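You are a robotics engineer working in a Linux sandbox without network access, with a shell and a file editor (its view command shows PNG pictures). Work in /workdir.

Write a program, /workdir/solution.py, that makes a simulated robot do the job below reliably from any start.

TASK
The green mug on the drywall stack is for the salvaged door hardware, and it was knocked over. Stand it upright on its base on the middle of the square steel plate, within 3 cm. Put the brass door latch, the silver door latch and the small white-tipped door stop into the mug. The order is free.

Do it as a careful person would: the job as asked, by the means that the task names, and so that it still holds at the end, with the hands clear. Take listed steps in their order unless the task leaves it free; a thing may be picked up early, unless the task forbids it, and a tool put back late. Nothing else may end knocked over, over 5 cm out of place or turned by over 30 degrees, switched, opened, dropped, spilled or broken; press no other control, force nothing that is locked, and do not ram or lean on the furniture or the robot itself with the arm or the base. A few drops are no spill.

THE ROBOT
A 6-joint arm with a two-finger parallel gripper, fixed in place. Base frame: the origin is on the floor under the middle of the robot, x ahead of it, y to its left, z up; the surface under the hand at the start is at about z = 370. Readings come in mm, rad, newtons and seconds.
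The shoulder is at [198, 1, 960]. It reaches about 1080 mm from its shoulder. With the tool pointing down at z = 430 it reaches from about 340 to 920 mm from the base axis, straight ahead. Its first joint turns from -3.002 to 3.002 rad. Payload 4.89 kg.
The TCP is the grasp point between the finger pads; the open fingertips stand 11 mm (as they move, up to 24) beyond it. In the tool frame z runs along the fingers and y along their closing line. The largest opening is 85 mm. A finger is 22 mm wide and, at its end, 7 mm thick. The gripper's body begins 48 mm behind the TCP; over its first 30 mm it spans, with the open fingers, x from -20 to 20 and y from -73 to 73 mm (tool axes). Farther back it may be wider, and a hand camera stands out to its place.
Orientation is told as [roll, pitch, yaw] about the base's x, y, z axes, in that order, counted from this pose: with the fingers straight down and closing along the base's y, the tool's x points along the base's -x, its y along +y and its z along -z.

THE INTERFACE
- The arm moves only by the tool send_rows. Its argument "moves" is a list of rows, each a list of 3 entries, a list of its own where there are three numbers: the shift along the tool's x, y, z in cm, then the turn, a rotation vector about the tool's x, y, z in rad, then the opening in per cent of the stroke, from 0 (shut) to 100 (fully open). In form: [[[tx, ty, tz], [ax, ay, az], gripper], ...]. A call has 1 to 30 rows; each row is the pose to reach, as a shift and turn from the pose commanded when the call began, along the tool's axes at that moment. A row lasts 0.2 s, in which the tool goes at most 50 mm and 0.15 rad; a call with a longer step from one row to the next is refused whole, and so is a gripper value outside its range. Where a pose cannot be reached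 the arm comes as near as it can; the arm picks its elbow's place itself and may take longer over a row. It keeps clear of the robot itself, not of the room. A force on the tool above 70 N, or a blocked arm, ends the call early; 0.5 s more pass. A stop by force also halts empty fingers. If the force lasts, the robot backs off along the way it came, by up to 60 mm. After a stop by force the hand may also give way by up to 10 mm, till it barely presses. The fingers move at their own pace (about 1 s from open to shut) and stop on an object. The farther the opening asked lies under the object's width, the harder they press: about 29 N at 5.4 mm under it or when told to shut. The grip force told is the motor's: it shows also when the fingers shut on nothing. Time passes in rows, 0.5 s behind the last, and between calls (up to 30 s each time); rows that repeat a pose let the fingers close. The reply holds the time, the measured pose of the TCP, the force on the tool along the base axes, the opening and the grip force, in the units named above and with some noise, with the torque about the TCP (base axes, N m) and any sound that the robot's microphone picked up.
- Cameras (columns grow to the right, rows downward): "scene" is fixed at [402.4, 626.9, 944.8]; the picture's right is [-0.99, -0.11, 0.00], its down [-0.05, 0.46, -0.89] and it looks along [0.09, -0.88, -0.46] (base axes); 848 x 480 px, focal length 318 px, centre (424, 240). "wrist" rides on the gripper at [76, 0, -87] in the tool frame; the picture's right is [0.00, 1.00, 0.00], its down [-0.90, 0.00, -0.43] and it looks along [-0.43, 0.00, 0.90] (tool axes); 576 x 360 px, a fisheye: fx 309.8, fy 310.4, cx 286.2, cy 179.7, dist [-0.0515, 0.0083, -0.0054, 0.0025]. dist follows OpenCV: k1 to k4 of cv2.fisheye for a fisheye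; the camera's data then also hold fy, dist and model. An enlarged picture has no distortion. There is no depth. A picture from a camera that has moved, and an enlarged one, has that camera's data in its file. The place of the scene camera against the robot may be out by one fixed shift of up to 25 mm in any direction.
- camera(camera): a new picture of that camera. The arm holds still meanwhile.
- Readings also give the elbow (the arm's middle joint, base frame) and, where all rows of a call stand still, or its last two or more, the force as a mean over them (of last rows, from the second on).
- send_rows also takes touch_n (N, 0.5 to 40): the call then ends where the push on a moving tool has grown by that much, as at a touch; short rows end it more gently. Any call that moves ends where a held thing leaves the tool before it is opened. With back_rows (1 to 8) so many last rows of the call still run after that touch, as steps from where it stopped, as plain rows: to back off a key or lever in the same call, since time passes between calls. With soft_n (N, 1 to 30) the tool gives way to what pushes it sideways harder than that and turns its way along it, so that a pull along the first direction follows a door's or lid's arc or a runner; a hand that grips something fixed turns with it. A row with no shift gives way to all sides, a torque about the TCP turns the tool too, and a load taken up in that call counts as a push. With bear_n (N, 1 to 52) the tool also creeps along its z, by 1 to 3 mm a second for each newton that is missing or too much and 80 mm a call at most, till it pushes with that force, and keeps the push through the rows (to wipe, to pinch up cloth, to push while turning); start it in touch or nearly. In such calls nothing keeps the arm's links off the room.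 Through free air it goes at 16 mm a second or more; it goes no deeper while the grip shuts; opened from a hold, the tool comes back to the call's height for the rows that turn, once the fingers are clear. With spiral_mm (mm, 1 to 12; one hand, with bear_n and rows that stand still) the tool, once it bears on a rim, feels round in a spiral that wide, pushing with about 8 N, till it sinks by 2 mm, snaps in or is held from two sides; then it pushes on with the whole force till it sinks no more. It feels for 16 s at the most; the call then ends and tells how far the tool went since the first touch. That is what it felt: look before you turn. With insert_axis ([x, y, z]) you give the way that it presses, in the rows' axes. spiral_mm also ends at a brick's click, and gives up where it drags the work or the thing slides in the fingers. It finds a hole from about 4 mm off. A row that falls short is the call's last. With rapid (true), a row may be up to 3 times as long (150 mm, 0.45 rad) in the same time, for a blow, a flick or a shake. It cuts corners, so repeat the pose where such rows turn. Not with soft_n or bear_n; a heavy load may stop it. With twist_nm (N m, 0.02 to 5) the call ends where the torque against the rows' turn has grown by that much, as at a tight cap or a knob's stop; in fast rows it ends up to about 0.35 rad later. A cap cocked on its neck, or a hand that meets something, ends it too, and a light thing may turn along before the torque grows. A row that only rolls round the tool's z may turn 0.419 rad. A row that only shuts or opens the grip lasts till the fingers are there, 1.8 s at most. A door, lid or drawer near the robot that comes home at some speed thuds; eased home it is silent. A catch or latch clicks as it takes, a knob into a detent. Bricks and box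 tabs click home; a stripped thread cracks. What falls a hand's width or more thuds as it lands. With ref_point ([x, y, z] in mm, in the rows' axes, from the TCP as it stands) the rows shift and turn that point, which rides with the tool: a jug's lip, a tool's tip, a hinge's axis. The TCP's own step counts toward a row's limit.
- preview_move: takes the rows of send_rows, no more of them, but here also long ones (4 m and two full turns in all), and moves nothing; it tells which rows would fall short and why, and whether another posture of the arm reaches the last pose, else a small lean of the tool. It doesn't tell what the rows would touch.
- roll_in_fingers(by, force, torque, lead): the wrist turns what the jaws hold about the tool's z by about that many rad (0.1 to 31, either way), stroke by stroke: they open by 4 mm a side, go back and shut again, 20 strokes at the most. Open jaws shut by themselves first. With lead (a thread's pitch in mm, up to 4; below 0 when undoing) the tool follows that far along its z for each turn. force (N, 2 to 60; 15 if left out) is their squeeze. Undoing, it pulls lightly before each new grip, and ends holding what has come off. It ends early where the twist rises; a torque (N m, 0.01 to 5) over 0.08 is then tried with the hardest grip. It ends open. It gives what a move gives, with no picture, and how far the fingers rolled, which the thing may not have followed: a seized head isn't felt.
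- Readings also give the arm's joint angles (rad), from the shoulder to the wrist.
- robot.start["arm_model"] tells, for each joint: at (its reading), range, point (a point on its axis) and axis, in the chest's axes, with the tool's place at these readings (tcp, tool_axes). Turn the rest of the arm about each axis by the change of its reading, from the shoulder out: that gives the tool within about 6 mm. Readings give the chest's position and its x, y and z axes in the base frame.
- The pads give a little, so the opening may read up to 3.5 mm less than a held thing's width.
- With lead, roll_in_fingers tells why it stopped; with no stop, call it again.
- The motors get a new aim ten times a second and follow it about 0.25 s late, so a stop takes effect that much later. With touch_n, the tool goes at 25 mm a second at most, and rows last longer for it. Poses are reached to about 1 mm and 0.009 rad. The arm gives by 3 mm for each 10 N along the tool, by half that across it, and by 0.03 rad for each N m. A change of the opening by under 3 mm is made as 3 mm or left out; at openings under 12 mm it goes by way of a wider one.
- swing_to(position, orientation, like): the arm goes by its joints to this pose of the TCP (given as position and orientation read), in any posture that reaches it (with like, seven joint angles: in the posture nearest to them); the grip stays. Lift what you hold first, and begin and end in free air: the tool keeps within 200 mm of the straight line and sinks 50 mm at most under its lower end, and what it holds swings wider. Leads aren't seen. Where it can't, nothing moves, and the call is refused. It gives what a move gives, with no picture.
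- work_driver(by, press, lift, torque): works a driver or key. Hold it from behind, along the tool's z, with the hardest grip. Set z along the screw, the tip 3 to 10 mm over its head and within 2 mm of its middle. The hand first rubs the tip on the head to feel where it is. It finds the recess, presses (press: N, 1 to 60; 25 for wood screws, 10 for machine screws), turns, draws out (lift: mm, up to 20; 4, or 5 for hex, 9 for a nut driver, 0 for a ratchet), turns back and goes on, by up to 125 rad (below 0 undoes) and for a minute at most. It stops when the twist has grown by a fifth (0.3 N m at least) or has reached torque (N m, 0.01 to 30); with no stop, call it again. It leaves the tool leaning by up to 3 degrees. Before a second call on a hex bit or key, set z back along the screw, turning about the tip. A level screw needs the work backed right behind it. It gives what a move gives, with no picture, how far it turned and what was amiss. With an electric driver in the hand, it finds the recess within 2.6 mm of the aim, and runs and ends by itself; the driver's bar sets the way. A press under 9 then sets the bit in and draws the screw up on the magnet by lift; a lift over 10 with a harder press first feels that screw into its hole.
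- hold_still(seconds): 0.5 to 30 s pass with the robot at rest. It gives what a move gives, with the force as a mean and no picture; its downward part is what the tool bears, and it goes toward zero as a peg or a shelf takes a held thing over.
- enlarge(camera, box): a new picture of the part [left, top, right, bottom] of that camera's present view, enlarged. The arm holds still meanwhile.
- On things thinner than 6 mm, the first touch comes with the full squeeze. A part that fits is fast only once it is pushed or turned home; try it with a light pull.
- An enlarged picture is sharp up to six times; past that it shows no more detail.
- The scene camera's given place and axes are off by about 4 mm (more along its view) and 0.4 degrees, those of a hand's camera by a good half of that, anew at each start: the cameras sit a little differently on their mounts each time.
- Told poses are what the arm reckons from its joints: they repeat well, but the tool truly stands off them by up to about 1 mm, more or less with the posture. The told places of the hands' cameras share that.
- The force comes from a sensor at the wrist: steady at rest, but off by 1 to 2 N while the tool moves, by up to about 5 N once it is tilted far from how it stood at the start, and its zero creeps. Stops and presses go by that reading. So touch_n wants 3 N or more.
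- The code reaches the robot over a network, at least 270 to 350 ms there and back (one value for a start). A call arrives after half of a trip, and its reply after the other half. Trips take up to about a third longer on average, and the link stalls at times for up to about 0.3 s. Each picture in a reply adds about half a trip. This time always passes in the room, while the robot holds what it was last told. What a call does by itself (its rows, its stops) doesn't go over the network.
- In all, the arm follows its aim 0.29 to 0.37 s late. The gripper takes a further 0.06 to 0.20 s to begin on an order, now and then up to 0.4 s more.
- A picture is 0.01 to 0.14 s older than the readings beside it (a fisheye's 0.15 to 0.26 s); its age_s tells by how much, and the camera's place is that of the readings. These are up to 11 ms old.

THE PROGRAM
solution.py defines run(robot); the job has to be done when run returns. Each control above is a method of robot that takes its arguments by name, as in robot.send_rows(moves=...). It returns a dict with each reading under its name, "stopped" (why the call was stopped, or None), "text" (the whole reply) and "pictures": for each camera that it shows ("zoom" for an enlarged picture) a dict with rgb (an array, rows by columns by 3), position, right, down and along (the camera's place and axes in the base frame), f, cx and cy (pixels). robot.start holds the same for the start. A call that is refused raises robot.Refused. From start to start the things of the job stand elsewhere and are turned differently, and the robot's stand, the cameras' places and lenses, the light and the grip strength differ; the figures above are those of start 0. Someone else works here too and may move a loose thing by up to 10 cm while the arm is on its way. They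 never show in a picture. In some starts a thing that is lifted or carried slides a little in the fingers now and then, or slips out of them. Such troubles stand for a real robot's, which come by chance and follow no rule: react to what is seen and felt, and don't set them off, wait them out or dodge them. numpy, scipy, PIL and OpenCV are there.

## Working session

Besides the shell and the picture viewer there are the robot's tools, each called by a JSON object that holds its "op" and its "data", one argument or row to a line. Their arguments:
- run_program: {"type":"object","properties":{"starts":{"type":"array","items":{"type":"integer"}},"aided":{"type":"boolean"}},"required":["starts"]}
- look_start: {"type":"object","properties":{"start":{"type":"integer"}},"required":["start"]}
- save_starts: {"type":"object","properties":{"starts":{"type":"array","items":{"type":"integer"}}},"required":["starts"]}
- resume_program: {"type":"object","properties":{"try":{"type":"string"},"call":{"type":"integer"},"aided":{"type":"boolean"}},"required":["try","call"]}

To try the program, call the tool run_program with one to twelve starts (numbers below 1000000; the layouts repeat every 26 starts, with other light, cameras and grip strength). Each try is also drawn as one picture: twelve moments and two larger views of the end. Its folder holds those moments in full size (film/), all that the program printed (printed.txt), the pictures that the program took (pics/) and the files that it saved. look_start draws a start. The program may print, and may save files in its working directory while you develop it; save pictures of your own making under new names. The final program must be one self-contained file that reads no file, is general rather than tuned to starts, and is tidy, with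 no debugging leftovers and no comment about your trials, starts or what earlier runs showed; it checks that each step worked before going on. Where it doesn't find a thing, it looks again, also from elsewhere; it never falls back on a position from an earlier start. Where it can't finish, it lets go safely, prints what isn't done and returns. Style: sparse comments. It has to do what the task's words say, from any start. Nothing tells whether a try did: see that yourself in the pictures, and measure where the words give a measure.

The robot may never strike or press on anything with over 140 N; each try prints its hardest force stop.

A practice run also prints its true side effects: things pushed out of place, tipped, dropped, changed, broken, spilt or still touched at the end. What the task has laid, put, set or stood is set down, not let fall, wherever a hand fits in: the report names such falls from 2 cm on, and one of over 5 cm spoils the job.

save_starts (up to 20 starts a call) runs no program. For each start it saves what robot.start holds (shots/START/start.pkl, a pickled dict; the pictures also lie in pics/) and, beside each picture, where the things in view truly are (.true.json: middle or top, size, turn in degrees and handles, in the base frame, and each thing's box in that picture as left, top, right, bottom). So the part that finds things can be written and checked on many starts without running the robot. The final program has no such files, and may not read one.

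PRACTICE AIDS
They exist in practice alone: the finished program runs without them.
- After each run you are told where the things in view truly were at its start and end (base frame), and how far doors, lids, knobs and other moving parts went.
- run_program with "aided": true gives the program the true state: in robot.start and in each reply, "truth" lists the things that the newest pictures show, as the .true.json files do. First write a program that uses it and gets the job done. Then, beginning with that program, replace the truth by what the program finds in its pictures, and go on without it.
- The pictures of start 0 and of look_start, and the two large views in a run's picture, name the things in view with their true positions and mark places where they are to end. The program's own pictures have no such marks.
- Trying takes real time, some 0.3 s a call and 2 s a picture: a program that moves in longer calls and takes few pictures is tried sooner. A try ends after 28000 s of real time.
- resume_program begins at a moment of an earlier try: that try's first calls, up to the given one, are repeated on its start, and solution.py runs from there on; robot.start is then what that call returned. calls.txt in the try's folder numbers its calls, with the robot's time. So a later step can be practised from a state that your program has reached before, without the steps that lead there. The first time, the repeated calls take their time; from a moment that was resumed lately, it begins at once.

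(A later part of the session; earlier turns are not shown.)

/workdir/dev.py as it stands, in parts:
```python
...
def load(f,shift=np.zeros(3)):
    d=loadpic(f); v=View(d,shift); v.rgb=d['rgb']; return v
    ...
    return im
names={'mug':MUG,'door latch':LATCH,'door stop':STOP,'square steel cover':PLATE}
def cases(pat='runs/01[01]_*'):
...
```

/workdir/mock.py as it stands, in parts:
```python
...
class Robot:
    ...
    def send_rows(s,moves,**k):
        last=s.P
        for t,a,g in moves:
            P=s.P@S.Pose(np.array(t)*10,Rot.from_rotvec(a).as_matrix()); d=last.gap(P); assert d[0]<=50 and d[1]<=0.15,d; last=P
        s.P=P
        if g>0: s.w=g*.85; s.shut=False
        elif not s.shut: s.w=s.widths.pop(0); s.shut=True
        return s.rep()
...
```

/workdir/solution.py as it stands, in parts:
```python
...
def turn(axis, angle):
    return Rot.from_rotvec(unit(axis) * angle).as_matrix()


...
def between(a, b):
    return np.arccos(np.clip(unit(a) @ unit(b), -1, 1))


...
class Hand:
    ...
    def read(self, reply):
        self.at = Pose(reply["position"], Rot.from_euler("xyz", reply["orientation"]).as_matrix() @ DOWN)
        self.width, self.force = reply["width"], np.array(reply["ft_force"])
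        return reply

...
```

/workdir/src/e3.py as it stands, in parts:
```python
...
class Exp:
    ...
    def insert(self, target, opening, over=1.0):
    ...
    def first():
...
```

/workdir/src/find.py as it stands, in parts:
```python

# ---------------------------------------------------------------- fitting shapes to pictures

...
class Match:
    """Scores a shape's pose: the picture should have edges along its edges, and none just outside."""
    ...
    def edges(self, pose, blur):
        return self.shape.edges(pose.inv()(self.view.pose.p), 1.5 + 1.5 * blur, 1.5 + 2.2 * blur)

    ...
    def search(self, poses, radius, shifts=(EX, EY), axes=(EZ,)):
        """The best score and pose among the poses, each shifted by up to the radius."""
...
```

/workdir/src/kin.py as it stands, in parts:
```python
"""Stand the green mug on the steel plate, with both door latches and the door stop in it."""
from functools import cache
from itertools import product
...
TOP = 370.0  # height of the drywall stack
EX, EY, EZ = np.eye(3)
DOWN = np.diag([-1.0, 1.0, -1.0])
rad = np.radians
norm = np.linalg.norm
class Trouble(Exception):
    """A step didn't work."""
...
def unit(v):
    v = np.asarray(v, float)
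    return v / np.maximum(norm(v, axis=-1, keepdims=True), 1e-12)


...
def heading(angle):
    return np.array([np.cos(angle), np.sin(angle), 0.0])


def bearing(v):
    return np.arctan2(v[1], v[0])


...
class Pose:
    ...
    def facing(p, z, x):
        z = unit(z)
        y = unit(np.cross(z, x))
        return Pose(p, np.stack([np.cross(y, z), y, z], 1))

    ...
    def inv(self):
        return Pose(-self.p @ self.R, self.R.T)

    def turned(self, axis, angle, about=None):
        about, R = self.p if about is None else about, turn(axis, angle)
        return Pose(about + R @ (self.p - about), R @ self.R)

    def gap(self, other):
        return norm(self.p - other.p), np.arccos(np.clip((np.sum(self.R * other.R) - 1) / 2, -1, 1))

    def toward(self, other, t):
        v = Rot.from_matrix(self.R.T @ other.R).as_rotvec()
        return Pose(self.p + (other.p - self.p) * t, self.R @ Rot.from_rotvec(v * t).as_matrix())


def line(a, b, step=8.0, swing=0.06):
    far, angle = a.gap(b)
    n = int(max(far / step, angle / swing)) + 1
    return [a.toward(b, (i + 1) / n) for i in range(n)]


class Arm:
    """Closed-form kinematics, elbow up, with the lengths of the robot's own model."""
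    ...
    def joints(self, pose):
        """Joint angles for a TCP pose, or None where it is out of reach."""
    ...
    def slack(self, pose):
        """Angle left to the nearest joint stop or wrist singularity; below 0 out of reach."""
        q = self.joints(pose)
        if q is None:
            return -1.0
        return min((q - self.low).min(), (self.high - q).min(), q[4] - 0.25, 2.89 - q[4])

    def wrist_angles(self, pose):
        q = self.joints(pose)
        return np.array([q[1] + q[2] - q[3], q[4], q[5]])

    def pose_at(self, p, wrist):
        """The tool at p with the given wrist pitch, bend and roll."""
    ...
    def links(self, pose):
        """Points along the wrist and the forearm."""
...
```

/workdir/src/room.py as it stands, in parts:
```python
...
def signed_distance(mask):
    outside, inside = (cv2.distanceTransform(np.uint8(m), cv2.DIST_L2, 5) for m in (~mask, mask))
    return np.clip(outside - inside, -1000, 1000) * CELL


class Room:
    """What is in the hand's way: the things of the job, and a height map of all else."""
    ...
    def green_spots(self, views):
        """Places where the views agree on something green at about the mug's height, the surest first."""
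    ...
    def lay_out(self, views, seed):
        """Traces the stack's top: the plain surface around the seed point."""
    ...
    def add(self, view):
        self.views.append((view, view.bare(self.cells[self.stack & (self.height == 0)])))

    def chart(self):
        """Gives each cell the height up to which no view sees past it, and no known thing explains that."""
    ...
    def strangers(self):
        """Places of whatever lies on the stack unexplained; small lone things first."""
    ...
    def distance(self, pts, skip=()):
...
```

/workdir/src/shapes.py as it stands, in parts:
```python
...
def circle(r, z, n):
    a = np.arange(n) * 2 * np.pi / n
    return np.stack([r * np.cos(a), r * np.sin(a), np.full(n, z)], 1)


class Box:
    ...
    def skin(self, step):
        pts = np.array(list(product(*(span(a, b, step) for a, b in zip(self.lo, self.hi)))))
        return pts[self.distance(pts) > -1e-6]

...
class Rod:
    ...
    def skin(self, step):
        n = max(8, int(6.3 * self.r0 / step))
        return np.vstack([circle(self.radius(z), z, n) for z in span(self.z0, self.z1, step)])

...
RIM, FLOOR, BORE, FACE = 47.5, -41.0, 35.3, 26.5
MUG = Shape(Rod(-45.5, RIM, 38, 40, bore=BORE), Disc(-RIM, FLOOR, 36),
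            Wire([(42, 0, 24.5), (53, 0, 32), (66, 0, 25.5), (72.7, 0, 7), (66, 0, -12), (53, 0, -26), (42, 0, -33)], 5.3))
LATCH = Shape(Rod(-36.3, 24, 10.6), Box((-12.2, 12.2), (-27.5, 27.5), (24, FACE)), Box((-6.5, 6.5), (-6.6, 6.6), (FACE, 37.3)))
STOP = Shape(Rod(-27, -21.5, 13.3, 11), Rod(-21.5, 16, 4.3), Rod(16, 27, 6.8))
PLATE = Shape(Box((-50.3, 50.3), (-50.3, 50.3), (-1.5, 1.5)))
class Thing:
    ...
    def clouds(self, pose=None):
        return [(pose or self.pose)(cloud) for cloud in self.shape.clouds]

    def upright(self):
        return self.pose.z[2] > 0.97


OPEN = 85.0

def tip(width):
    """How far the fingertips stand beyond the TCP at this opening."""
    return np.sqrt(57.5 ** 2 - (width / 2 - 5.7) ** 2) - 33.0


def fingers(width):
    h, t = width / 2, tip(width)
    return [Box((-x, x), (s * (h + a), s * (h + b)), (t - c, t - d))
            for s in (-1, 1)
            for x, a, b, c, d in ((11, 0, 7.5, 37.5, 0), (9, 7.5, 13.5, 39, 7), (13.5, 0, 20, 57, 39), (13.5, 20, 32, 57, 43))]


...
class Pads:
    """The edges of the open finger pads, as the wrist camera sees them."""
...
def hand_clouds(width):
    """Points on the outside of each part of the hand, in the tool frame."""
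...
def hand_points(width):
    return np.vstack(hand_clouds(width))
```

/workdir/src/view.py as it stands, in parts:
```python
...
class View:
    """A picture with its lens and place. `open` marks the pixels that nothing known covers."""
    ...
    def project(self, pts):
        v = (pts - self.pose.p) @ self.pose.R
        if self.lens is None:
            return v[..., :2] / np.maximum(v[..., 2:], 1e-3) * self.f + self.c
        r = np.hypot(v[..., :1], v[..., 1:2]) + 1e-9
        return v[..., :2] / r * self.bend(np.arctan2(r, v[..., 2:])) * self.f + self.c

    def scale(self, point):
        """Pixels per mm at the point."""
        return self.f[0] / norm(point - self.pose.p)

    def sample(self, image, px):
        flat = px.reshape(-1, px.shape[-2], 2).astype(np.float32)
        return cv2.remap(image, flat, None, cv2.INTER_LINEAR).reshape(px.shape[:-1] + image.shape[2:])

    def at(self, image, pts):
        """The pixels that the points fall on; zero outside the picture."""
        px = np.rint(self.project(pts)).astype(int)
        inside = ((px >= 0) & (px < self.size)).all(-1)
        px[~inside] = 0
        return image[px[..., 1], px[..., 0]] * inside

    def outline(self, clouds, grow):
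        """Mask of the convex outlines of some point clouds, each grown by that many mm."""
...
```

```bash
cd /workdir && cat > src/hand.py <<'E'


# ---------------------------------------------------------------- the hand

class Hand:
    """Moves the tool along paths that keep clear of what is known of the room."""

    def __init__(self, robot, arm, room):
        self.robot, self.arm, self.room = robot, arm, room
        self.asked = OPEN
        self.held = self.hold = self.grip = None
        self.read(robot.start)

    def read(self, reply):
        self.at = Pose(reply["position"], Rot.from_euler("xyz", reply["orientation"]).as_matrix() @ DOWN)
        self.width = min(round(reply["width"]), OPEN)

    def clearance(self, pose, width=None, load=None, skip=()):
        """Least distance of hand, load and arm from the room."""
        if self.arm.slack(pose) < 0.015:
            return -np.inf
        pts = hand_points(width or max(self.width, self.asked))
        if load or self.held:
            thing, hold = load or (self.held, self.hold)
            pts, skip = np.vstack([pts, hold(thing.shape.skin)]), (*skip, thing)
        return min(self.room.distance(pose(pts), skip), self.room.distance(self.arm.links(pose), skip) - 55)

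    def follow(self, poses, **options):
        """Sends the poses as rows. Returns False where a touch that was asked for ended them."""
        for i in range(0, len(poses), 30):
            steps = [self.at.inv() @ pose for pose in poses[i:i + 30]]
            rows = [[(s.p / 10).tolist(), Rot.from_matrix(s.R).as_rotvec().tolist(), self.asked / OPEN * 100] for s in steps]
            reply = self.robot.send_rows(moves=rows, **options)
            self.read(reply)
            dev.rows(self, poses[min(i + 29, len(poses) - 1)], reply, options)  #dev
            if self.held and self.width < self.grip.width - 7:
                lost, self.held = self.held, None
                lost.pose = None
                raise Trouble(f"the {lost.name} slipped out of the fingers")
            if reply["stopped"]:
                if options:
                    return False
                raise Trouble(f"the arm was stopped: {reply['stopped']}")
        return True

    def pace(self, path, step, swing):
        """Spaces rows along a path, easing in and out."""
        path = [self.at] + path
        cost = np.cumsum([0] + [max(np.divide(a.gap(b), (step, swing))) + 1e-9 for a, b in zip(path, path[1:])])
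        n = int(cost[-1] + 2.7)
        speed = np.minimum(1, np.minimum(np.arange(1, n + 1), np.arange(n, 0, -1)) * 0.4)
        marks = np.interp(np.cumsum(speed) / speed.sum() * cost[-1], cost, np.arange(len(path)))
        legs = np.minimum(marks.astype(int), len(path) - 2)
        return [path[i].toward(path[i + 1], m - i) for i, m in zip(legs, marks)]

    def move(self, *path, step=12.0):
        self.follow(self.pace(list(path), step, 0.08))

    def feel(self, goal, newtons, step):
        """Goes slowly to the goal. Returns True if something was touched on the way."""
        return not self.follow(line(self.at, goal, step, 0.02), touch_n=newtons)

    def route(self, goal, margin=18.0):
        """The lowest clear way up, across and down to the goal, or None."""
        start = self.at
        if self.arm.slack(goal) < 0.015 or self.arm.joints(start) is None:
            return None
        a, b = self.arm.wrist_angles(start), self.arm.wrist_angles(goal)
        ends = [min(margin, self.clearance(end) - 1.5) for end in (start, goal)]
        n = int(max(norm(goal.p - start.p) / 20, np.abs(b - a).sum() / 0.15)) + 2
        t = np.linspace(0, 1, n + 1)[:, None]
        straight = start.p + (goal.p - start.p) * t
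        radius = self.arm.reach(start.p) + (self.arm.reach(goal.p) - self.arm.reach(start.p)) * t
        outward = unit((straight - self.arm.base) * [1, 1, 0])
        around = (self.arm.base + radius * outward) * [1, 1, 0] + straight * EZ
        inward = straight - 100 * np.sin(np.pi * t) * outward
        low = min(start.p[2], goal.p[2])
        for height, track in product(low + np.array([0, 15, 30, 50, 75, 100, 140, 190, 260, 400]), (straight, around, inward)):
            across = [self.arm.pose_at(np.array([x, y, max(z, height)]), a + (b - a) * s) for (x, y, z), s in zip(track, t)]
            rise, sink = line(start, across[0], 15), line(across[-1], goal, 15)
            checks = [(pose, min(margin, ends[0] + 4 * i, ends[1] + 4 * (n - i))) for i, pose in enumerate(across)]
            checks += [(pose, ends[0]) for pose in rise] + [(pose, ends[1]) for pose in sink]
            if all(self.clearance(pose) >= need for pose, need in checks[2::5] + checks):
                return rise + across[1:] + sink
        return None

    def travel(self, goal):
        """Goes to the goal. Returns False, without moving, where there is no clear way."""
        path = self.route(goal)
        return bool(path) and self.follow(self.pace(path, *((25.0, 0.1) if self.held else (40.0, 0.125))))

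    def jaws(self, width):
        self.asked = min(round(width), OPEN)
        self.follow([self.at])

    def take(self, thing, grip):
        """Shuts the fingers and checks that they stand at the thing's width."""
        self.jaws(0)
        if not grip.width - 5 < self.width < grip.width + 3:
            raise Trouble(f"missed the {thing.name}")
        self.held, self.hold, self.grip = thing, self.at.inv() @ thing.pose, grip

    def let_go(self, gap):
        """Opens the fingers by the gap and draws them back."""
        self.held = None
        self.jaws(self.width + gap)
        self.move(self.at + -15 * self.at.z, self.at + -50 * self.at.z + 10 * EZ, step=7.0)
E
cat > src/eyes.py <<'E'


# ---------------------------------------------------------------- looking

# How each shape can lie on the stack, and after how many degrees about the vertical that repeats.
RESTS = {
    MUG: [(Pose((0, 0, RIM)), 360)] + [(Pose.facing((0, 0, 38.3), (1, 0, 0.016), (0, s, -0.52)), 360) for s in (1, -1)],
    LATCH: [(Pose.facing((0, 0, 11.8), (1, 0, 0.028), EZ), 360), (Pose((0, 0, 36.3)), 180)],
    STOP: [(Pose((0, 0, 27)), 0), (Pose.facing((0, 0, 10), (1, 0, -0.125), EZ), 360)],
    PLATE: [(Pose((0, 0, 1.5)), 90)]}
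SURE = {MUG: 0.24, LATCH: 0.3, STOP: 0.26, PLATE: 0.33}


class Eyes:
    """Finds things with the wrist camera, whose true place is taken from how it sees the fingers."""

    def __init__(self, robot, hand, room):
        self.robot, self.hand, self.arm, self.room = robot, hand, hand.arm, room
        self.lens = View(robot.start["pictures"]["wrist"])
        self.lens.pose = hand.at.inv() @ self.lens.pose
        score, pads = Match(self.lens, Pads()).search([Pose()], 13, (EX, EY, EZ), ())
        self.shift = -pads.p * (score > 0.4)
        self.lens.pose += self.shift
        dev.log("lens", score, self.shift)  #dev

    def picture(self, point=None, radius=None):
        """The whole view, or an enlarged one of that radius around the point."""
        if point is None:
            reply, name = self.robot.camera(camera="wrist"), "wrist"
        else:
            point = self.hand.at.inv()(point)
            half = np.clip(radius * self.lens.scale(point), 30, 179)
            middle = np.clip(self.lens.project(point), half, self.lens.size - half)
            reply, name = self.robot.enlarge(camera="wrist", box=[int(v) for v in (*middle - half, *middle + half)]), "zoom"
        view = View(reply["pictures"][name], self.hand.at.R @ self.shift)
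        view.open &= ~view.outline([self.hand.at(cloud) for cloud in hand_clouds(self.hand.width)[:-3]], 2.0)
        dev.picture(view, reply, name)  #dev
        return view

    def aim(self, eye, target, way):
        return Pose.facing(eye, target - eye, np.cross(way, target - eye))

    def go(self, camera, margin):
        goal = camera @ self.lens.pose.inv()
        return self.hand.clearance(goal) > margin and self.hand.travel(goal)

    def overlook(self, azimuth, reach, pitch):
        """Takes the camera high up, to look outward and down."""
        way, self.hand.asked = heading(azimuth), OPEN
        eye = self.arm.base * [1, 1, 0] + reach * way + 950 * EZ
        return self.go(self.aim(eye, eye + np.tan(pitch) * way - EZ, way), 0)

    def sweep(self, offset):
        azimuths = rad(np.arange(-70, 71, 20) + offset)[::1 if self.arm.outward(self.hand.at.p) < 0 else -1]
        return [self.picture() for i, azimuth in enumerate(azimuths)
                if self.overlook(azimuth, (430, 370)[i % 2], rad((8, 33)[i % 2]))]

    def face(self, point, height=360, pitches=(22, 5, -12), turns=(0, 40, -40)):
        """Takes the camera to where it looks down at the point, past whatever the hand holds."""
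        hand, lens = self.hand, self.lens
        if not hand.held:
            hand.asked = OPEN
        cover = hand_clouds(max(hand.width, hand.asked))[:-3] + (hand.held.clouds(hand.hold) if hand.held else [])
        free = lens.open & ~lens.outline(cover, 2.0)
        for swing, pitch, aside in product(rad(turns), rad(pitches), rad((0, 22, -22))):
            way = heading(self.arm.outward(point) + swing)
            camera = self.aim(point + height * (EZ - np.tan(pitch) * way), point, way)
            camera = camera.turned(camera.y, aside)
            shown = lens.at(free, (lens.pose @ camera.inv())(point + circle(45, 0, 12))).mean()
            if shown > 0.8 and self.arm.reach(camera.p) > 260 and self.go(camera, 35):
                return True
        return False

    def ground(self, shape, point):
        """The point moved onto the surface that the shape would rest on there."""
        on_plate = any(thing.shape is PLATE is not shape and thing.pose and norm((point - thing.pose.p)[:2]) < 50
                       for thing in self.room.things)
        return np.append(point[:2], TOP + 3 * on_plate)

    def fit(self, view, thing, poses, radius, **freedom):
        """How far the best pose's score is above the one that is needed, and that pose."""
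        cover = [cloud for other in self.room.things if other is not thing and other.pose and other.shape is not PLATE
                 for cloud in other.clouds(self.hand.at @ self.hand.hold if other is self.hand.held else None)]
        view = copy(view)
        view.open = view.open & ~view.outline(cover, 2.0)
        if view.open.mean() < 0.05:
            return -1.0, None
        score, pose = Match(view, thing.shape).search(poses, radius, **freedom)
        dev.fit(view, thing, score, pose, self.hand)  #dev
        return score - SURE[thing.shape], pose

    def identify(self, spot, things, radius=40):
        """Looks which of the things lie near the spot, and gives those their poses."""
        view = self.picture(spot, radius + max(thing.shape.size for thing in things))
        things = list(things)
        while things:
            fits = []
            for thing in {thing.shape: thing for thing in things[::-1]}.values():
                poses = [rest.turned(EZ, rad(yaw)) + self.ground(thing.shape, spot)
                         for rest, period in RESTS[thing.shape] for yaw in range(0, max(period, 1), 8)]
                fits.append((*self.fit(view, thing, poses, radius), thing))
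            margin, pose, thing = max(fits, key=lambda fit: fit[0])
            if margin < 0:
                break
            thing.pose = pose
            things.remove(thing)

    def confirm(self, thing, radius=10, swing=8):
        """Checks from where the camera is that the thing is still in its place, and corrects its pose."""
        view = self.picture(thing.pose.p, radius + thing.shape.size + 10)
        poses = [thing.pose.turned(EZ, rad(yaw)) for yaw in range(-swing, swing + 1, 8)]
        margin, pose = self.fit(view, thing, poses, radius)
        if margin > -0.04:
            thing.pose = pose
        return margin > -0.04

    def locate(self, thing, height=300, pitches=(22, 5, -12)):
        """Goes to look at a thing that should be about where it was."""
        for turns in ((0, 40, -40), (60, -60, 20)):
            if self.face(thing.pose.p, height, pitches, turns) and self.confirm(thing, 25, 24):
                return
        raise Trouble(f"the {thing.name} isn't where it was")

    def check_hold(self):
        """Looks whether the held thing has slid in the fingers, and corrects the hold."""
        hand, thing = self.hand, self.hand.held
        pose, pads = hand.at @ hand.hold, hand.at(hand.hold(hand.grip.anchor))
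        view = self.picture(pose.p, 1.6 * thing.shape.size)
        poses = [pose.turned(hand.at.y, rad(angle), pads) for angle in range(-30, 31, 5)]
        margin, pose = self.fit(view, thing, poses, 8, shifts=(hand.at.x, hand.at.z), axes=(hand.at.y,))
        dev.hold(hand, pose)  #dev

    def inside(self, mug):
        """A map of what the mug's inside looks like from above."""
        if not self.face(mug.pose.p, 300, (0,)):
            raise Trouble("can't look into the mug")
        view = self.picture(mug.pose.p, 95)
        margin, pose = self.fit(view, mug, [mug.pose.turned(EZ, rad(yaw)) for yaw in range(-24, 25, 8)], 15)
        if margin < -0.04:
            raise Trouble("the mug isn't where it was")
        mug.pose = pose
        pts = np.vstack([circle(r, -15, 2 * r) for r in range(2, 31, 2)])
        shades = view.sample(cv2.GaussianBlur(view.log.mean(-1), None, 1.5 * view.scale(pose.p)), view.project(pose(pts)))
        return shades - np.percentile(shades, 85)
E
cat > src/job.py <<'E'


# ---------------------------------------------------------------- grips and ways into the mug

class Grip:
    """The pads on a shape's axis at z, from one end, at one of the angles to that axis."""

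    def __init__(self, shape, end, z, width, depth, angles, margin=0.8, square=False):
        self.shape, self.end, self.anchor, self.angles, self.margin, self.square = shape, end, z * EZ, rad(angles), margin, square
        self.width, self.opening = width, min(width + 20, OPEN)
        self.foot = -end * (-end * shape.skin[:, 2]).max() * EZ
        spots = sorted(product(range(-8, 9), range(-1, depth + 1)), key=lambda s: np.hypot(s[0], 1.5 * (depth - s[1])))
        self.spots = np.array([(x, 0, tip(width) - deep) for x, deep in spots])
        pad = Box((-11, 11), (0, 0), (tip(width) - 24, tip(width))).skin(2.0)
        pad = pad[(abs(pad[:, 0]) == 11) | (pad[:, 2] == pad[:, 2].max())]
        self.pads = np.vstack([pad + side * (width / 2 + margin + 1.5) * EY for side in (-1, 1)])

    def grasps(self, pose, near):
        """Tool poses that take the shape as it lies; the preferred angles first, then the least turn from `near`."""
        axis, ground = self.end * pose.z, pose(self.shape.skin)[:, 2].min()
        if abs(axis[2]) < 0.8:
            sides = [unit(EZ - axis[2] * axis)]
        else:
            sides = [pose.x, -pose.x] if self.square else circle(1, 0, 24) @ pose.R.T
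        for angle, flip in product(self.angles, (1, -1)):
            ways = [Pose.facing((0, 0, 0), -np.sin(angle) * u - np.cos(angle) * axis,
                                flip * (np.cos(angle) * u - np.sin(angle) * axis)) for u in sides]
            for way in sorted(ways, key=lambda way: way.gap(near)[1]):
                for spot in self.spots if way.z[2] < -0.5 else ():
                    grasp = way + (pose(self.anchor) - way(spot))
                    pads = grasp(self.pads)
                    if pads[:, 2].min() > ground + 2.3 and self.shape.distance(pose.inv()(pads)).min() > self.margin:
                        yield grasp
                        break

    def stem(self, hold):
        """The frame at the held shape's free end, with z toward the hand and y along the closing line."""
        return Pose.facing(hold(self.foot), self.end * hold.z, np.cross(EY, self.end * hold.z))


MUG_SIDE = Grip(MUG, 1, 24, 79, 13, (45, 35, 55, 65, 80, 90), margin=2.5)
MUG_TOP = Grip(MUG, 1, 26, 79, 13, (33, 25, 40), margin=2.5)
TIP = Grip(STOP, 1, 22, 14, 4, (0, 10, 20))
TIP_SIDE = Grip(STOP, 1, 22, 14, 4, (30, 15, 45, 55, 65, 80))
TUBE_END = Grip(LATCH, -1, -25, 22, 6, (35, 42))
BOLT = Grip(LATCH, 1, 32, 14, 4, (55, 65, 10), square=True)
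TUBE = Grip(LATCH, 1, 4, 22, 7, (90, 70, 110, 55, 125))
SHIFTS = {MUG: [MUG_SIDE], STOP: [TIP_SIDE], LATCH: [TUBE, BOLT]}


class Way:
    """How a part goes into the mug.

    The track gives its free end as (distance from the mug's axis, height over the floor, outward lean) in an upright
    plane at one of the azimuths. The fingers may stop `short` above the track's end; the part must get down to `deep`.
    """

    def __init__(self, grip, track, azimuths, short, deep):
        self.grip, self.track, self.azimuths, self.short, self.deep = grip, track, azimuths, short, deep


# The stop stands against the wall and the first latch leans away from it, plate down; the second goes beside them.
STOP_IN = Way(TIP, [(12, 108, -12), (12, 40, -12), (19.5, 10, -12), (19.5, 0, -12)], (0, 90, -90, 180, 45, -45), 9, 30)
PLATE_DOWN = Way(TUBE_END, [(0, 108, 14), (0, -1, 14)], (180, 150, -150, 90, -90, 0), 8, 28)
TUBE_DOWN = Way(BOLT, [(23, 106, 0), (23, 38, 0), (21, 33, -15), (20, 6, -15)], (75, -75, 95, -95, 50, -50, 125, -125, 0, 180), 14, 30)


# ---------------------------------------------------------------- the job

class Job:
    def __init__(self, robot):
        self.mug, self.plate = Thing("mug", MUG), Thing("steel plate", PLATE)
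        self.parts = [Thing("door stop", STOP), Thing("door latch", LATCH), Thing("door latch", LATCH)]
        self.arm = Arm(robot.start)
        self.room = Room(self.arm, [self.mug, self.plate, *self.parts])
        self.hand = Hand(robot, self.arm, self.room)
        self.eyes = Eyes(robot, self.hand, self.room)
        self.filled, self.delivered = [], False
        self.front = self.contents = None
        self.misses = 0

    def outside(self):
        return [part for part in self.parts if part not in self.filled]

    def survey(self, offset):
        """Finds the mug, the stack, the plate and the parts that are not in the mug."""
        room, eyes, mug = self.room, self.eyes, self.mug
        shaken = mug.pose is None
        views = eyes.sweep(offset)
        for thing in room.things:
            thing.pose = None
        for spot in room.green_spots(views)[:4]:
            if not mug.pose and eyes.overlook(self.arm.outward(spot), 400, np.arctan2(self.arm.reach(spot) - 400, 540)):
                eyes.identify(spot, [mug])
        if not mug.pose:
            raise Trouble("didn't find the mug")
        room.lay_out(views, mug.pose.p)
        wanted = [self.plate] + self.outside() + (self.filled if shaken or not mug.upright() else [])
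        tried = []
        while len(tried) < 16 and (missing := [thing for thing in wanted if not thing.pose]):
            spots = [thing.pose.p for thing in (self.plate, mug) if thing.pose]
            spots = [spot for spot in room.strangers() + spots if all(norm(spot - old) > 35 for old in tried)]
            if not spots:
                break
            tried.append(spots[0])
            if eyes.face(spots[0], turns=(3 * offset, 0, 40, -40)):
                room.add(eyes.picture())
                eyes.identify(spots[0], missing)
                room.chart()
        self.filled = [part for part in self.filled if not part.pose]
        dev.survey(self)  #dev
        lost = [part for part in self.outside() if not part.pose]
        if lost and self.contents is not None and mug.upright() and self.gained():
            self.filled.append(lost.pop(0))
        self.misses = self.misses + 1 if lost else 0
        if not self.plate.pose or 0 < self.misses < 3:
            raise Trouble(f"didn't find the {(lost + [self.plate])[0].name}")

    def gained(self):
        """Looks into the mug: is there more in it than at the last look?"""
        before, self.contents = self.contents, self.eyes.inside(self.mug)
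        dev.gained(before, self.contents)  #dev
        return before is not None and np.mean(abs(self.contents - before) > 0.2) > 0.05

    def free_spots(self, thing, near):
        """Roomy places within easy reach, the best first."""
        cells, space = self.room.cells[::3, ::3], self.room.space[::3, ::3]
        for other in self.room.things:
            if other.pose and other is not thing:
                space = np.minimum(space, norm((cells - other.pose.p)[..., :2], axis=-1) - other.shape.size)
        merit = np.minimum(space, 150) - 0.6 * abs(self.arm.reach(cells) - 610) - 0.1 * norm(cells - near, axis=-1)
        merit[space < 60] = -np.inf
        spots = []
        while len(spots) < 3 and merit.max() > -np.inf:
            spots.append(cells.reshape(-1, 3)[merit.argmax()])
            merit[norm(cells - spots[-1], axis=-1) < 100] = -np.inf
        return spots

    def workable(self, pose, width, thing, load=None):
        """Whether the hand fits there, and can come and go along its fingers."""
        return (self.arm.slack(pose) > 0.02 and self.hand.clearance(pose + 5 * EZ, width, load, [thing]) > 3.5
                and self.hand.clearance(pose + -55 * pose.z, width, skip=[thing]) > 12)

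    def grasps(self, thing, grip, pose=None):
        """The grasps that the arm can make on the thing, each with the hold that it gives."""
        pose = pose or thing.pose
        near = Pose.facing(pose.p, -EZ + 0.3 * heading(self.arm.outward(pose.p)), -heading(self.arm.outward(pose.p)))
        for grasp in grip.grasps(pose, near):
            hold = grasp.inv() @ pose
            if self.workable(grasp, grip.opening, thing) and thing.shape.distance(hold.inv()(hand_points(grip.opening))).min() > 0.4:
                yield grasp, hold

    def landings(self, thing, grip, hold, spots, near):
        """Poses in which the thing, so held, can be set down on one of the spots."""
        for spot in spots:
            poses = [RESTS[thing.shape][0][0].turned(EZ, rad(yaw)) + spot for yaw in range(0, 360, 10)]
            poses = [pose for pose in poses if self.arm.slack(pose @ hold.inv()) > 0.02]
            for pose in sorted(poses, key=lambda pose: norm(self.arm.wrist_angles(pose @ hold.inv()) - self.arm.wrist_angles(near))):
                goal = pose @ hold.inv()
                if self.arm.slack(goal + 30 * EZ) > 0.02 and self.workable(goal, grip.opening, thing, (thing, hold)):
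                    yield pose

    def pick(self, thing, grip, grasp):
        hand, before = self.hand, thing.pose
        hand.asked = grip.opening
        if not hand.travel(grasp + -55 * grasp.z):
            raise Trouble(f"found no clear way to the {thing.name}")
        if not self.eyes.confirm(thing):
            raise Trouble(f"the {thing.name} isn't where it was")
        grasp = grasp + (thing.pose.p - before.p) if thing.upright() else thing.pose @ before.inv() @ grasp
        hand.move(grasp + -45 * grasp.z, grasp + -25 * grasp.z)
        if hand.feel(grasp, 6, 3.0):
            if hand.at.gap(grasp)[0] > 4:
                raise Trouble(f"something is in the way of the {thing.name}")
            hand.move(hand.at + 1.5 * EZ)
        hand.take(thing, grip)
        hand.move(hand.at + 30 * unit(EZ - hand.at.z), step=7.0)

    def set_down(self, poses):
        """Lowers the held thing, by touch, into the first of the poses that there is a way to."""
        hand, thing = self.hand, self.hand.held
        pose = next((pose for pose in poses if hand.travel(pose @ hand.hold.inv() + 28 * EZ)), None)
        if not pose:
            raise Trouble(f"found no place for the {thing.name}")
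        self.eyes.check_hold()
        goal = pose @ hand.hold.inv()
        hand.move(goal + 22 * EZ)
        if not hand.feel(goal + 6 * EZ, 4, 2.5):
            hand.feel(goal + -8 * EZ, 4, 1.0)
        thing.pose = pose
        hand.let_go(20)

    def carry(self, thing, grips, spots, suits=lambda pose: True):
        """Takes the thing to one of the spots and leaves it there in its steadiest pose."""
        for reach, grip in product(range(len(spots)), grips):
            for grasp, hold in self.grasps(thing, grip):
                if any(map(suits, self.landings(thing, grip, hold, spots[reach:reach + 1], grasp))):
                    self.pick(thing, grip, grasp)
                    self.set_down(filter(suits, self.landings(thing, grip, self.hand.hold, spots, grasp)))
                    self.eyes.locate(thing)
                    return True
        return False

    def tracks(self, part, way, hold, azimuths):
        """Tool paths that take the part, so held, from above the mug as far into it as the fingers fit."""
        mug, width, back = self.mug, way.grip.width, way.grip.stem(hold).inv()
        floor = mug.pose(FLOOR * EZ)

        def fits(pose):
            return all(MUG.distance((mug.pose.inv() @ pose)(hand_points(w))).min() > gap for w, gap in ((width, 1.5), (width + 4, 0)))

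        for azimuth in azimuths:
            out = heading(bearing(mug.pose.x) + self.front + rad(azimuth))
            sides = [[Pose.facing(floor + r * out + h * EZ, EZ + np.tan(rad(lean)) * out, side * out) for r, h, lean in way.track]
                     for side in (1, -1)]
            for marks in sorted(sides, key=lambda marks: ((marks[-1] @ back).z[2].round(1), -self.arm.slack(marks[0] @ back))):
                stems = marks[:1] + [pose for a, b in zip(marks, marks[1:]) for pose in line(a, b, 2.0, 0.025)]
                path = [stem @ back for stem in stems]
                while path and not fits(path[-1]) and stems[len(path) - 1].p[2] < stems[-1].p[2] + way.short:
                    path.pop()
                if all(fits(pose) and self.hand.clearance(pose, width, skip=[mug, part]) > 10 for pose in path[::-6] + path[:1]):
                    yield path

    def direct(self, part, way, pose=None):
        """A grasp with which the part can go straight into the mug, or None."""
        return next((grasp for grasp, hold in self.grasps(part, way.grip, pose)
                     if any(self.tracks(part, way, hold, way.azimuths[:2]))), None)

    def put_in(self, part, way):
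        hand, eyes, mug = self.hand, self.eyes, self.mug
        if not self.direct(part, way):
            dev.log("regrasp", part.name)  #dev
            self.carry(part, SHIFTS[part.shape], self.free_spots(part, part.pose.p), lambda pose: self.direct(part, way, pose))
        grasp = self.direct(part, way)
        if not grasp:
            raise Trouble(f"can't get a useful hold on the {part.name}")
        self.pick(part, way.grip, grasp)
        for azimuth in way.azimuths:
            if not any(self.tracks(part, way, hand.hold, [azimuth])):
                continue
            eyes.locate(mug, 210, (35, 22, 45))
            if not any(hand.travel(path[0]) for path in self.tracks(part, way, hand.hold, [azimuth])):
                continue
            eyes.check_hold()
            path = min(self.tracks(part, way, hand.hold, [azimuth]), key=lambda path: path[0].gap(hand.at)[1], default=None)
            if not path or path[0].gap(hand.at)[1] > 1:
                continue
            hand.move(path[0])
            hand.follow(path[1:], touch_n=4)
            height = (hand.at @ hand.hold)(way.grip.foot)[2] - mug.pose(FLOOR * EZ)[2]
            dev.log("azimuth", azimuth, "height", height, "planned", (path[-1] @ hand.hold)(way.grip.foot)[2] - mug.pose(FLOOR * EZ)[2], "tool", hand.at.z)  #dev
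            if height < way.deep:
                part.pose = None
                hand.let_go(5)
                if not self.gained():
                    raise Trouble(f"don't see the {part.name} in the mug")
                return self.filled.append(part)
            hand.move(*path[np.argmin([pose.gap(hand.at)[0] for pose in path])::-1], step=6.0)
        raise Trouble(f"found no room for the {part.name} in the mug")

    def stand_mug(self):
        """Stands the mug where the hand has room to fill it."""
        mug = self.mug
        spots = self.free_spots(mug, self.plate.pose.p)
        self.eyes.locate(mug)
        if not mug.upright() or all(norm((spot - mug.pose.p)[:2]) > 70 for spot in spots):
            if not self.carry(mug, [MUG_TOP, MUG_SIDE] if mug.upright() else [MUG_SIDE], spots):
                raise Trouble("can't take the mug")
        if not self.filled:
            self.front = self.arm.outward(mug.pose.p) + np.pi / 2 - bearing(mug.pose.x)
        self.gained()

    def fill(self):
        stops, latches = ([part for part in self.outside() if part.pose and part.shape is shape] for shape in (STOP, LATCH))
        if stops or latches:
            self.stand_mug()
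        for stop in stops:
            self.put_in(stop, STOP_IN)
        if len(latches) == 2:
            latches = max(latches, latches[::-1], key=lambda pair: sum(map(bool, map(self.direct, pair, (PLATE_DOWN, TUBE_DOWN)))))
        for latch in latches:
            self.put_in(latch, TUBE_DOWN if any(part.shape is LATCH for part in self.filled) else PLATE_DOWN)

    def deliver(self):
        """Carries the mug to the plate, till it is seen to stand on the middle."""
        mug, plate = self.mug, self.plate
        for allowed in (15, 15, 22, 26):
            self.eyes.locate(plate)
            self.eyes.locate(mug)
            dev.log("off plate", norm((mug.pose.p - plate.pose.p)[:2]))  #dev
            if mug.upright() and norm((mug.pose.p - plate.pose.p)[:2]) < allowed:
                self.delivered = True
                return
            inward = -heading(self.arm.outward(plate.pose.p))
            spots = [plate.pose.p + 1.5 * EZ + shift * inward for shift in (0, 4, 8, 12, 18, 24)]
            if not self.carry(mug, [MUG_TOP if mug.upright() else MUG_SIDE], spots):
                raise Trouble("can't carry the mug to the plate")
        raise Trouble("the mug doesn't stay on the plate's middle")

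    def recover(self):
        """Sets down what the hand holds and brings the hand clear."""
        hand = self.hand
        for _ in range(3):
            try:
                if hand.held:
                    hand.move(hand.at + 20 * EZ)
                    self.set_down(self.landings(hand.held, hand.grip, hand.hold, self.free_spots(hand.held, hand.at.p), hand.at))
                elif hand.clearance(hand.at) < 60:
                    hand.let_go(14 if hand.asked == 0 else 0)
                return
            except Trouble as trouble:
                print("Trouble:", trouble)


def run(robot):
    dev.begin(robot)  #dev
    job = Job(robot)
    for attempt in range(14):
        try:
            job.survey((0, 7, -7, 12)[attempt % 4])
            job.fill()
            job.deliver()
            break
        except Trouble as trouble:
            print("Trouble:", trouble)
            job.recover()
    job.hand.travel(job.hand.at + 60 * EZ)
    for part in job.outside():
        print(f"Not done: a {part.name} is not in the mug.")
    if not job.delivered:
        print("Not done: the mug is not standing on the plate.")
    dev.end(job)  #dev
E
cat > src/devlog.py <<'E'


class dev:
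    """development aids, left out of the final file"""
    import time
    n, truth, t, robot = 0, [], 0, None
    names = {'mug': 'mug', 'door latch': 'door latch', 'door stop': 'door stop', 'steel plate': 'square steel cover'}

    def log(*a):
        print(f"[{dev.t:.0f}]", *[round(float(x), 2) if isinstance(x, (float, np.floating)) else x for x in a])

    def begin(robot):
        np.set_printoptions(precision=1, suppress=True, linewidth=150)
        dev.robot, dev.t0, dev.c0, dev.data = robot, dev.time.time(), dev.time.process_time(), []

    def rows(hand, goal, reply, options):
        dev.t = reply["time"]
        off = hand.at.gap(goal)
        if reply["stopped"] or off[0] > 2.5 or off[1] > 0.02:
            dev.log("  rows", options, "off", hand.at.p - goal.p, off[1], (reply["stopped"] or "")[:70], np.array(reply["ft_force"]), "w", reply["width"])

    def picture(view, reply, name):
        view.rgb, dev.truth = reply["pictures"][name]["rgb"], reply.get("truth", [])
        dev.pic = {k: v for k, v in reply["pictures"][name].items()}

    def fit(view, thing, score, pose, hand):
        near = [t for t in dev.truth if t["name"] == dev.names[thing.name]]
        mid = pose(np.array([19. * (thing.shape is MUG), 0, 0]))
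        t = min(near, key=lambda t: norm(t["centre"] - mid), default=None)
        note = f"err {mid - t['centre']} yaw {t['yaw']} tilt {t['tilt']}" if t and norm(t["centre"] - mid) < 60 else ""
        held = thing is hand.held
        if score > SURE[thing.shape] - 0.12 or held or thing.pose:
            dev.n += 1
            dev.log(f"  fit{dev.n}", thing.name, "HELD" * held, score, pose.p, "z %.0f/%.0f" % (np.degrees(bearing(pose.z)), np.degrees(np.arccos(pose.z[2]))), note)
            im = view.rgb.copy()
            im[~view.open] //= 2
            for p in view.project(pose(thing.shape.edges(pose.inv()(view.pose.p), 2.0)[0])):
                cv2.circle(im, (int(p[0] * 16), int(p[1] * 16)), 14, (255, 0, 255), -1, cv2.LINE_AA, 4)
            cv2.putText(im, f"{dev.n} {score:.2f}", (8, 30), 0, 1, (255, 255, 0), 2)
            cv2.imwrite(f"fit{dev.n:03d}.jpg", im[:, :, ::-1])
            if held:
                dev.data.append(dict(n=dev.n, pic=dev.pic, eye=view.pose.p, name=thing.name, at=(hand.at.p, hand.at.R), hold=(hand.hold.p, hand.hold.R), width=hand.width, anchor=hand.grip.anchor, truth=t))
                import pickle
                pickle.dump(dev.data, open("held.pkl", "wb"))

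    def hold(hand, pose):
        old = hand.at @ hand.hold
        t = min([t for t in dev.truth if t["name"] == dev.names[hand.held.name]], key=lambda t: norm(t["centre"] - old.p), default=None)
        mid = old(np.array([19. * (hand.held.shape is MUG), 0, 0]))
        dev.log("  hold: seen-assumed", (pose.p - old.p) @ hand.at.R, np.degrees(old.gap(pose)[1]), "true-assumed", t and (t["centre"] - mid) @ hand.at.R, "assumed tilt %.0f" % np.degrees(np.arccos(old.z[2])))

    def gained(before, now):
        if before is not None:
            dev.log("inside changed", *[float(np.mean(abs(now - before) > k)) for k in (0.1, 0.2, 0.3)],
                    [(t["name"][5:], t["centre"], t["tilt"]) for t in dev.truth if t["name"][:4] == "door" and t["centre"][2] > 399])

    def survey(job):
        dev.log("survey", [(t.name, t.pose and t.pose.p.round().tolist()) for t in job.room.things], "filled", len(job.filled))

    def end(job):
        dev.log("end", "real", dev.time.time() - dev.t0, "cpu", dev.time.process_time() - dev.c0)
E
sed -i 's/^from functools import cache/from copy import copy\nfrom functools import cache/' src/kin.py
sed -i 's/^OPEN = 85.0/OPEN = 85/' src/shapes.py
cat > build.sh <<'E'
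#!/bin/bash
# build.sh [final]: joins src/ into solution.py
cd /workdir
P="src/kin.py src/shapes.py src/view.py src/find.py src/room.py src/hand.py src/eyes.py src/job.py"
if [ "$1" = final ]; then cat $P | grep -v '#dev$' > solution.py; else cat $P src/devlog.py $EXTRA > solution.py; fi
python -c "import solution" && wc -l solution.py
E
chmod +x build.sh && ./build.sh
```

```text
1261 solution.py
```

```bash
cd /workdir && cat > mock.py <<'E'
"""kinematic stand-in for the robot with stubbed eyes, to shake out planning errors"""
import pickle, json, sys, numpy as np, time, traceback
import solution as S
from solution import *
class Robot:
    class Refused(Exception): pass
    def __init__(s,n):
        s.start=pickle.load(open(f'shots/{n}/start.pkl','rb'))
        s.truth=json.load(open(f'shots/{n}/pics/000_scene.true.json'))['things']
        s.P=Pose(s.start['position'],DOWN); s.w=85.; s.t=0
    def rep(s): return dict(time=s.t,position=s.P.p,orientation=Rot.from_matrix(s.P.R@DOWN.T).as_euler('xyz'),width=s.w,ft_force=[0,0,0],stopped=None)
    def send_rows(s,moves,**k):
        last=s.P
        for t,a,g in moves:
            P=s.P@Pose(np.array(t)*10,Rot.from_rotvec(a).as_matrix()); d=last.gap(P); assert d[0]<=50 and d[1]<=0.15,d; last=P
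            assert s.job.arm.slack(P)>0,('slack',P.p,s.job.arm.slack(P))
        s.P=P; s.t+=.2*len(moves)+.8
        s.w=g*.85 if g>0 else s.shut
        return s.rep()
take=Hand.take
def tk(self,thing,grip):
    self.robot.shut=grip.width; take(self,thing,grip)
    if V: print('  take',thing.name,'z',self.at.z,'x',self.at.x,'hold',self.hold.p,'angle',np.degrees(between(self.hold.z*grip.end,-EZ)).round())
    else: print(thing.name[-4:]+str(int(np.degrees(between(self.hold.z*grip.end,-EZ))+.5))+('+' if self.hold(grip.foot)[0]>0 else '-'),end=' ')
Hand.take=tk
feel=Hand.feel
def fl(self,goal,n,step): return feel(self,goal+8*EZ if step==1 else goal,n,step)
Hand.feel=fl
Eyes.confirm=lambda *a,**k:True
Eyes.check_hold=lambda *a:None
def inside(self,mug):
    assert self.face(mug.pose.p,300,(0,)); return np.random.rand(99)
Eyes.inside=inside
def survey(job,offset):
    if job.mug.pose: raise SystemError('second survey')
    room=job.room; ls=job.parts[1:]
    for t in job.hand.robot.truth:
        c,yaw=np.array(t['centre']),rad(t['yaw'])
        if t['name']=='mug':
            x=heading(yaw)*np.cos(.48)-EZ*np.sin(.48); job.mug.pose=Pose.facing(c-19*x,heading(yaw+np.pi/2),x); job.mug.pose.p[2]=408.3
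            box=Pose(job.mug.pose.p-job.mug.pose.z*92-heading(yaw)*12,turn(EZ,yaw))
            n=-job.mug.pose.z; n=heading(round(bearing(n)/(np.pi/4))*np.pi/4)
        if t['name']=='door stop': job.parts[0].pose=Pose(c)
        if t['name'].startswith('square'): job.plate.pose=Pose(c+.5*EZ,turn(EZ,yaw))
        if t['name']=='door latch': ls.pop().pose=Pose.facing(c,heading(yaw)+.028*EZ,EZ)
    d=(room.cells-job.arm.base)@n
    room.stack=(d>270)&(room.reach<1200); room.chart()
    q=box.inv()(room.cells); room.height=np.where((abs(q[...,0])<60)&(abs(q[...,1])<40),115,0)
    room.sides=np.array([signed_distance(room.height>low) for low in LEVELS[1:-1]]); room.space=signed_distance((room.height>0)|~room.stack)
Job.survey=survey
V=len(sys.argv)==2
if not V:
    def lg(*a):
        if a[0]=='azimuth': print(f'[{a[1]} h{a[3]:.0f}]',end=' ')
        if a[0]=='off plate' and a[1]<40: print(f'off {a[1]:.0f}',end=' ')
    S.dev.log=lg
init=Job.__init__
def ji(self,robot): init(self,robot); robot.job=self
Job.__init__=ji
for n in map(int,sys.argv[1:]):
    t=time.time(); print(n,end=': '); r=Robot(n)
    try: run(r)
    except SystemError as e: print(e)
    except Exception: traceback.print_exc(limit=-3)
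    print(f'cpu {time.time()-t:.0f} sim {r.t:.0f}',flush=True)
E
python mock.py 0
```

```text
0: [0] lens 0.69 [ 0.9  1.3 -3.2]
  take mug z [ 0.5 -0.5 -0.7] x [-0.5  0.5 -0.7] hold [-15.   -0.   17.5] angle 45.0
  take door stop z [ 0.  0. -1.] x [-0.5  0.9  0. ] hold [ 0.   0.  42.5] angle 0.0
[69] azimuth 0 height 8.33 planned 8.33 tool [-0.   0.2 -1. ]
[77] inside changed 0.85 0.74 0.64 []
  take door latch z [-0.7 -0.3 -0.6] x [-0.6 -0.2  0.8] hold [12.7  0.  37.8] angle 42.0
[109] azimuth 180 height 8.91 planned 8.91 tool [ 0.1 -0.5 -0.9]
[117] inside changed 0.86 0.71 0.55 []
  take door latch z [ 0.1 -0.5 -0.8] x [ 0.2 -0.8  0.6] hold [32.2 -0.  41.8] angle 55.0
[162] azimuth -75 height 19.5 planned 19.5 tool [ 0.9  0.3 -0.3]
[169] inside changed 0.83 0.67 0.55 []
[174] off plate 180.47
  take mug z [ 0.5 -0.1 -0.8] x [-0.8  0.1 -0.5] hold [14.2  0.  22.3] angle 33.0
[201] off plate 0.0
[203] end real 2.17 cpu 2.28
cpu 2 sim 203
```

```bash
cd /workdir && cat > t17.py <<'E'
from solution import *
np.set_printoptions(precision=1,suppress=True,linewidth=150)
def test(name,grip,rest,track,n=9):
    pose=rest+TOP*EZ; seen=set()
    for g in grip.grasps(pose,Pose(R=DOWN)):
        hold=g.inv()@pose; ang=round(np.degrees(between(hold.z*grip.end,-EZ)))
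        if ang in seen: continue
        seen.add(ang); back=grip.stem(hold).inv(); out=[]
        for side in (1,-1):
            r,h,lean=track
            for dh in range(0,40):
                p=Pose.facing((FLOOR+h+dh)*EZ+r*EX,EZ+np.tan(rad(lean))*EX,side*EX)@back
                d=[MUG.distance(p(hand_points(w))) for w in (grip.width,grip.width+4)]
                if d[0].min()>1.5 and d[1].min()>0: break
                lim=hand_points(grip.width+4)[d[1].argmin()]-tip(grip.width+4)*EZ
            out.append((round(np.degrees(np.arccos(-p.z[2]))),h+dh,lim if dh else None))
        print(name,ang,'anchor in pad',hold(grip.anchor)-tip(grip.width)*EZ,out)
L=RESTS[LATCH][0][0]
for z,d in ((-25,6),(-27,5),(-29,4)):
  for tr in ((0,-1,14),(-1,-1,13)): test(f'tube {z} {d} {tr}',Grip(LATCH,-1,z,22,d,(30,35,42)),L,tr)
test('bolt',BOLT,L,(20,6,-15))
test('stop',TIP,RESTS[STOP][0][0],(19.5,0,-12))
test('stop',TIP,RESTS[STOP][0][0],(19.5,0,-9))
test('stop',Grip(STOP,1,22,14,2,(0,10,20)),RESTS[STOP][0][0],(19.5,0,-9))
test('lying stop',TIP_SIDE,RESTS[STOP][1][0],(19.5,0,-9))
E
python t17.py
```

```text
tube -25 6 (0, -1, 14) 35 anchor in pad [-4.  0. -5.] [(21, 3, array([ 13.5, -33. , -39. ])), (49, 38, array([  9. , -26.5,  -7. ]))]
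tube -25 6 (0, -1, 14) 42 anchor in pad [-4.  0. -5.] [(28, 8, array([ 13.5, -33. , -39. ])), (56, 38, array([  9. , -26.5,  -7. ]))]
tube -25 6 (-1, -1, 13) 35 anchor in pad [-4.  0. -5.] [(22, 5, array([ 13.5, -33. , -39. ])), (48, 36, array([  9. , -26.5,  -7. ]))]
tube -25 6 (-1, -1, 13) 42 anchor in pad [-4.  0. -5.] [(29, 9, array([ 13.5, -33. , -39. ])), (55, 36, array([  9. , -26.5,  -7. ]))]
tube -27 5 (0, -1, 14) 35 anchor in pad [-3.  0. -3.] [(21, -1, None), (49, 35, array([  9. , -26.5,  -7. ]))]
tube -27 5 (0, -1, 14) 42 anchor in pad [-3.  0. -3.] [(28, 4, array([ 13.5, -33. , -39. ])), (56, 36, array([  9. , -26.5,  -7. ]))]
tube -27 5 (-1, -1, 13) 35 anchor in pad [-3.  0. -3.] [(22, 0, array([ 13.5, -33. , -39. ])), (48, 34, array([  9. , -26.5,  -7. ]))]
tube -27 5 (-1, -1, 13) 42 anchor in pad [-3.  0. -3.] [(29, 4, array([ 13.5, -33. , -39. ])), (55, 35, array([  9. , -26.5,  -7. ]))]
tube -29 4 (0, -1, 14) 35 anchor in pad [-3.  0. -3.] [(21, -1, None), (49, 33, array([ 11. , -20.5,  -5.4]))]
tube -29 4 (0, -1, 14) 42 anchor in pad [-3.  0. -3.] [(28, 2, array([ 13.5, -33. , -39. ])), (56, 34, array([  9. , -26.5,  -7. ]))]
tube -29 4 (-1, -1, 13) 35 anchor in pad [-3.  0. -3.] [(22, -1, None), (48, 32, array([  9. , -26.5,  -7. ]))]
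tube -29 4 (-1, -1, 13) 42 anchor in pad [-3.  0. -3.] [(29, 2, array([ 13.5, -33. , -39. ])), (55, 33, array([  9. , -26.5,  -7. ]))]
bolt 55 anchor in pad [ 6.  0. -1.] [(70, 19, array([ 13.5, -14. , -39. ])), (40, 6, None)]
bolt 65 anchor in pad [ 7.  0. -2.] [(80, 25, array([ 13.5, -14. , -39. ])), (50, 6, None)]
stop 0 anchor in pad [ 0.  0. -4.] [(12, 7, array([ 13.5, -35. , -43. ])), (12, 7, array([-13.5, -35. , -43. ]))]
stop 10 anchor in pad [ 0. -0. -4.] [(22, 11, array([ 13.5, -35. , -43. ])), (2, 7, array([ 13.5, -29. , -39. ]))]
stop 20 anchor in pad [ 0.  0. -4.] [(32, 19, array([ 13.5, -29. , -39. ])), (8, 10, array([ 13.5, -24. , -39. ]))]
stop 0 anchor in pad [ 0.  0. -4.] [(9, 6, array([ 13.5, -35. , -43. ])), (9, 6, array([-13.5, -35. , -43. ]))]
stop 10 anchor in pad [ 0. -0. -4.] [(19, 10, array([ 13.5, -35. , -43. ])), (1, 7, array([ 13.5, -29. , -39. ]))]
stop 20 anchor in pad [ 0.  0. -4.] [(29, 15, array([ 13.5, -35. , -43. ])), (11, 10, array([  9. , -22.5, -33.7]))]
stop 0 anchor in pad [ 0.  0. -2.] [(9, 4, array([ 13.5, -35. , -43. ])), (9, 4, array([-13.5, -35. , -43. ]))]
stop 10 anchor in pad [ 0. -0. -2.] [(19, 8, array([ 13.5, -35. , -43. ])), (1, 5, array([ 13.5, -29. , -39. ]))]
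stop 20 anchor in pad [ 0.  0. -2.] [(29, 13, array([ 13.5, -29. , -39. ])), (11, 8, array([  9. , -22.5, -33.7]))]
lying stop 45 anchor in pad [-7.  0. -3.] [(54, 39, array([ 19.5, -16.5, -42. ])), (36, 39, array([  9. , -22.5, -12.3]))]
lying stop 55 anchor in pad [-6.  0. -2.] [(64, 39, array([ 13.5, -24. , -39. ])), (46, 39, array([ 11. , -16.5, -16.1]))]
lying stop 65 anchor in pad [-5.  0. -2.] [(74, 39, array([ 19.5, -16.5, -42. ])), (56, 39, array([ 11. ,  -9. , -21.4]))]
lying stop 80 anchor in pad [-1.  0. -2.] [(89, 39, array([ 13.5, -19. , -45. ])), (71, 39, array([  9. , -22.5, -17.7]))]
```

```bash
cd /workdir && sed -i 's/TUBE_END = Grip(LATCH, -1, -25, 22, 6, (35, 42))/TUBE_END = Grip(LATCH, -1, -27, 22, 5, (35, 42))/' src/job.py && ./build.sh && cat > /tmp/dbg.py <<'E'
import sys; sys.path.insert(0,'/workdir'); sys.argv=['m']
exec(open('/workdir/mock.py').read())
pi=Job.put_in
def p(self,part,way):
    if way is TUBE_DOWN:
        for g,hold in self.grasps(part,way.grip):
            back=way.grip.stem(hold).inv(); mug=self.mug; floor=mug.pose(FLOOR*EZ)
            print('hold',hold.p,'mug',mug.pose.p,self.arm.reach(mug.pose.p))
            for az in (75,-75):
                out=heading(bearing(mug.pose.x)+self.front+rad(az))
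                for side in (1,-1):
                    ms=[Pose.facing(floor+r*out+h*EZ,EZ+np.tan(rad(l))*out,side*out)@back for r,h,l in way.track]
                    print(az,side,[(round(self.arm.slack(m),2),round(self.hand.clearance(m,14,skip=[mug,part])),MUG.distance((mug.pose.inv()@m)(hand_points(14))).min().round(1)) for m in ms],ms[-1].z,ms[-1].x)
            break
    pi(self,part,way)
Job.put_in=p
run(Robot(0))
E
python /tmp/dbg.py 2>&1 | sed 's/np.float64//g'
```

```text
1261 solution.py
mug45- stop0- [0 h8] atch42+ Trouble: found no room for the door latch in the mug
Traceback (most recent call last):
  File "/tmp/dbg.py", line 17, in <module>
    run(Robot(0))
    ~~~^^^^^^^^^^
  File "/workdir/solution.py", line 1188, in run
    job.survey((0, 7, -7, 12)[attempt % 4])
    ~~~~~~~~~~^^^^^^^^^^^^^^^^^^^^^^^^^^^^^
  File "<string>", line 35, in survey
SystemError: second survey
```

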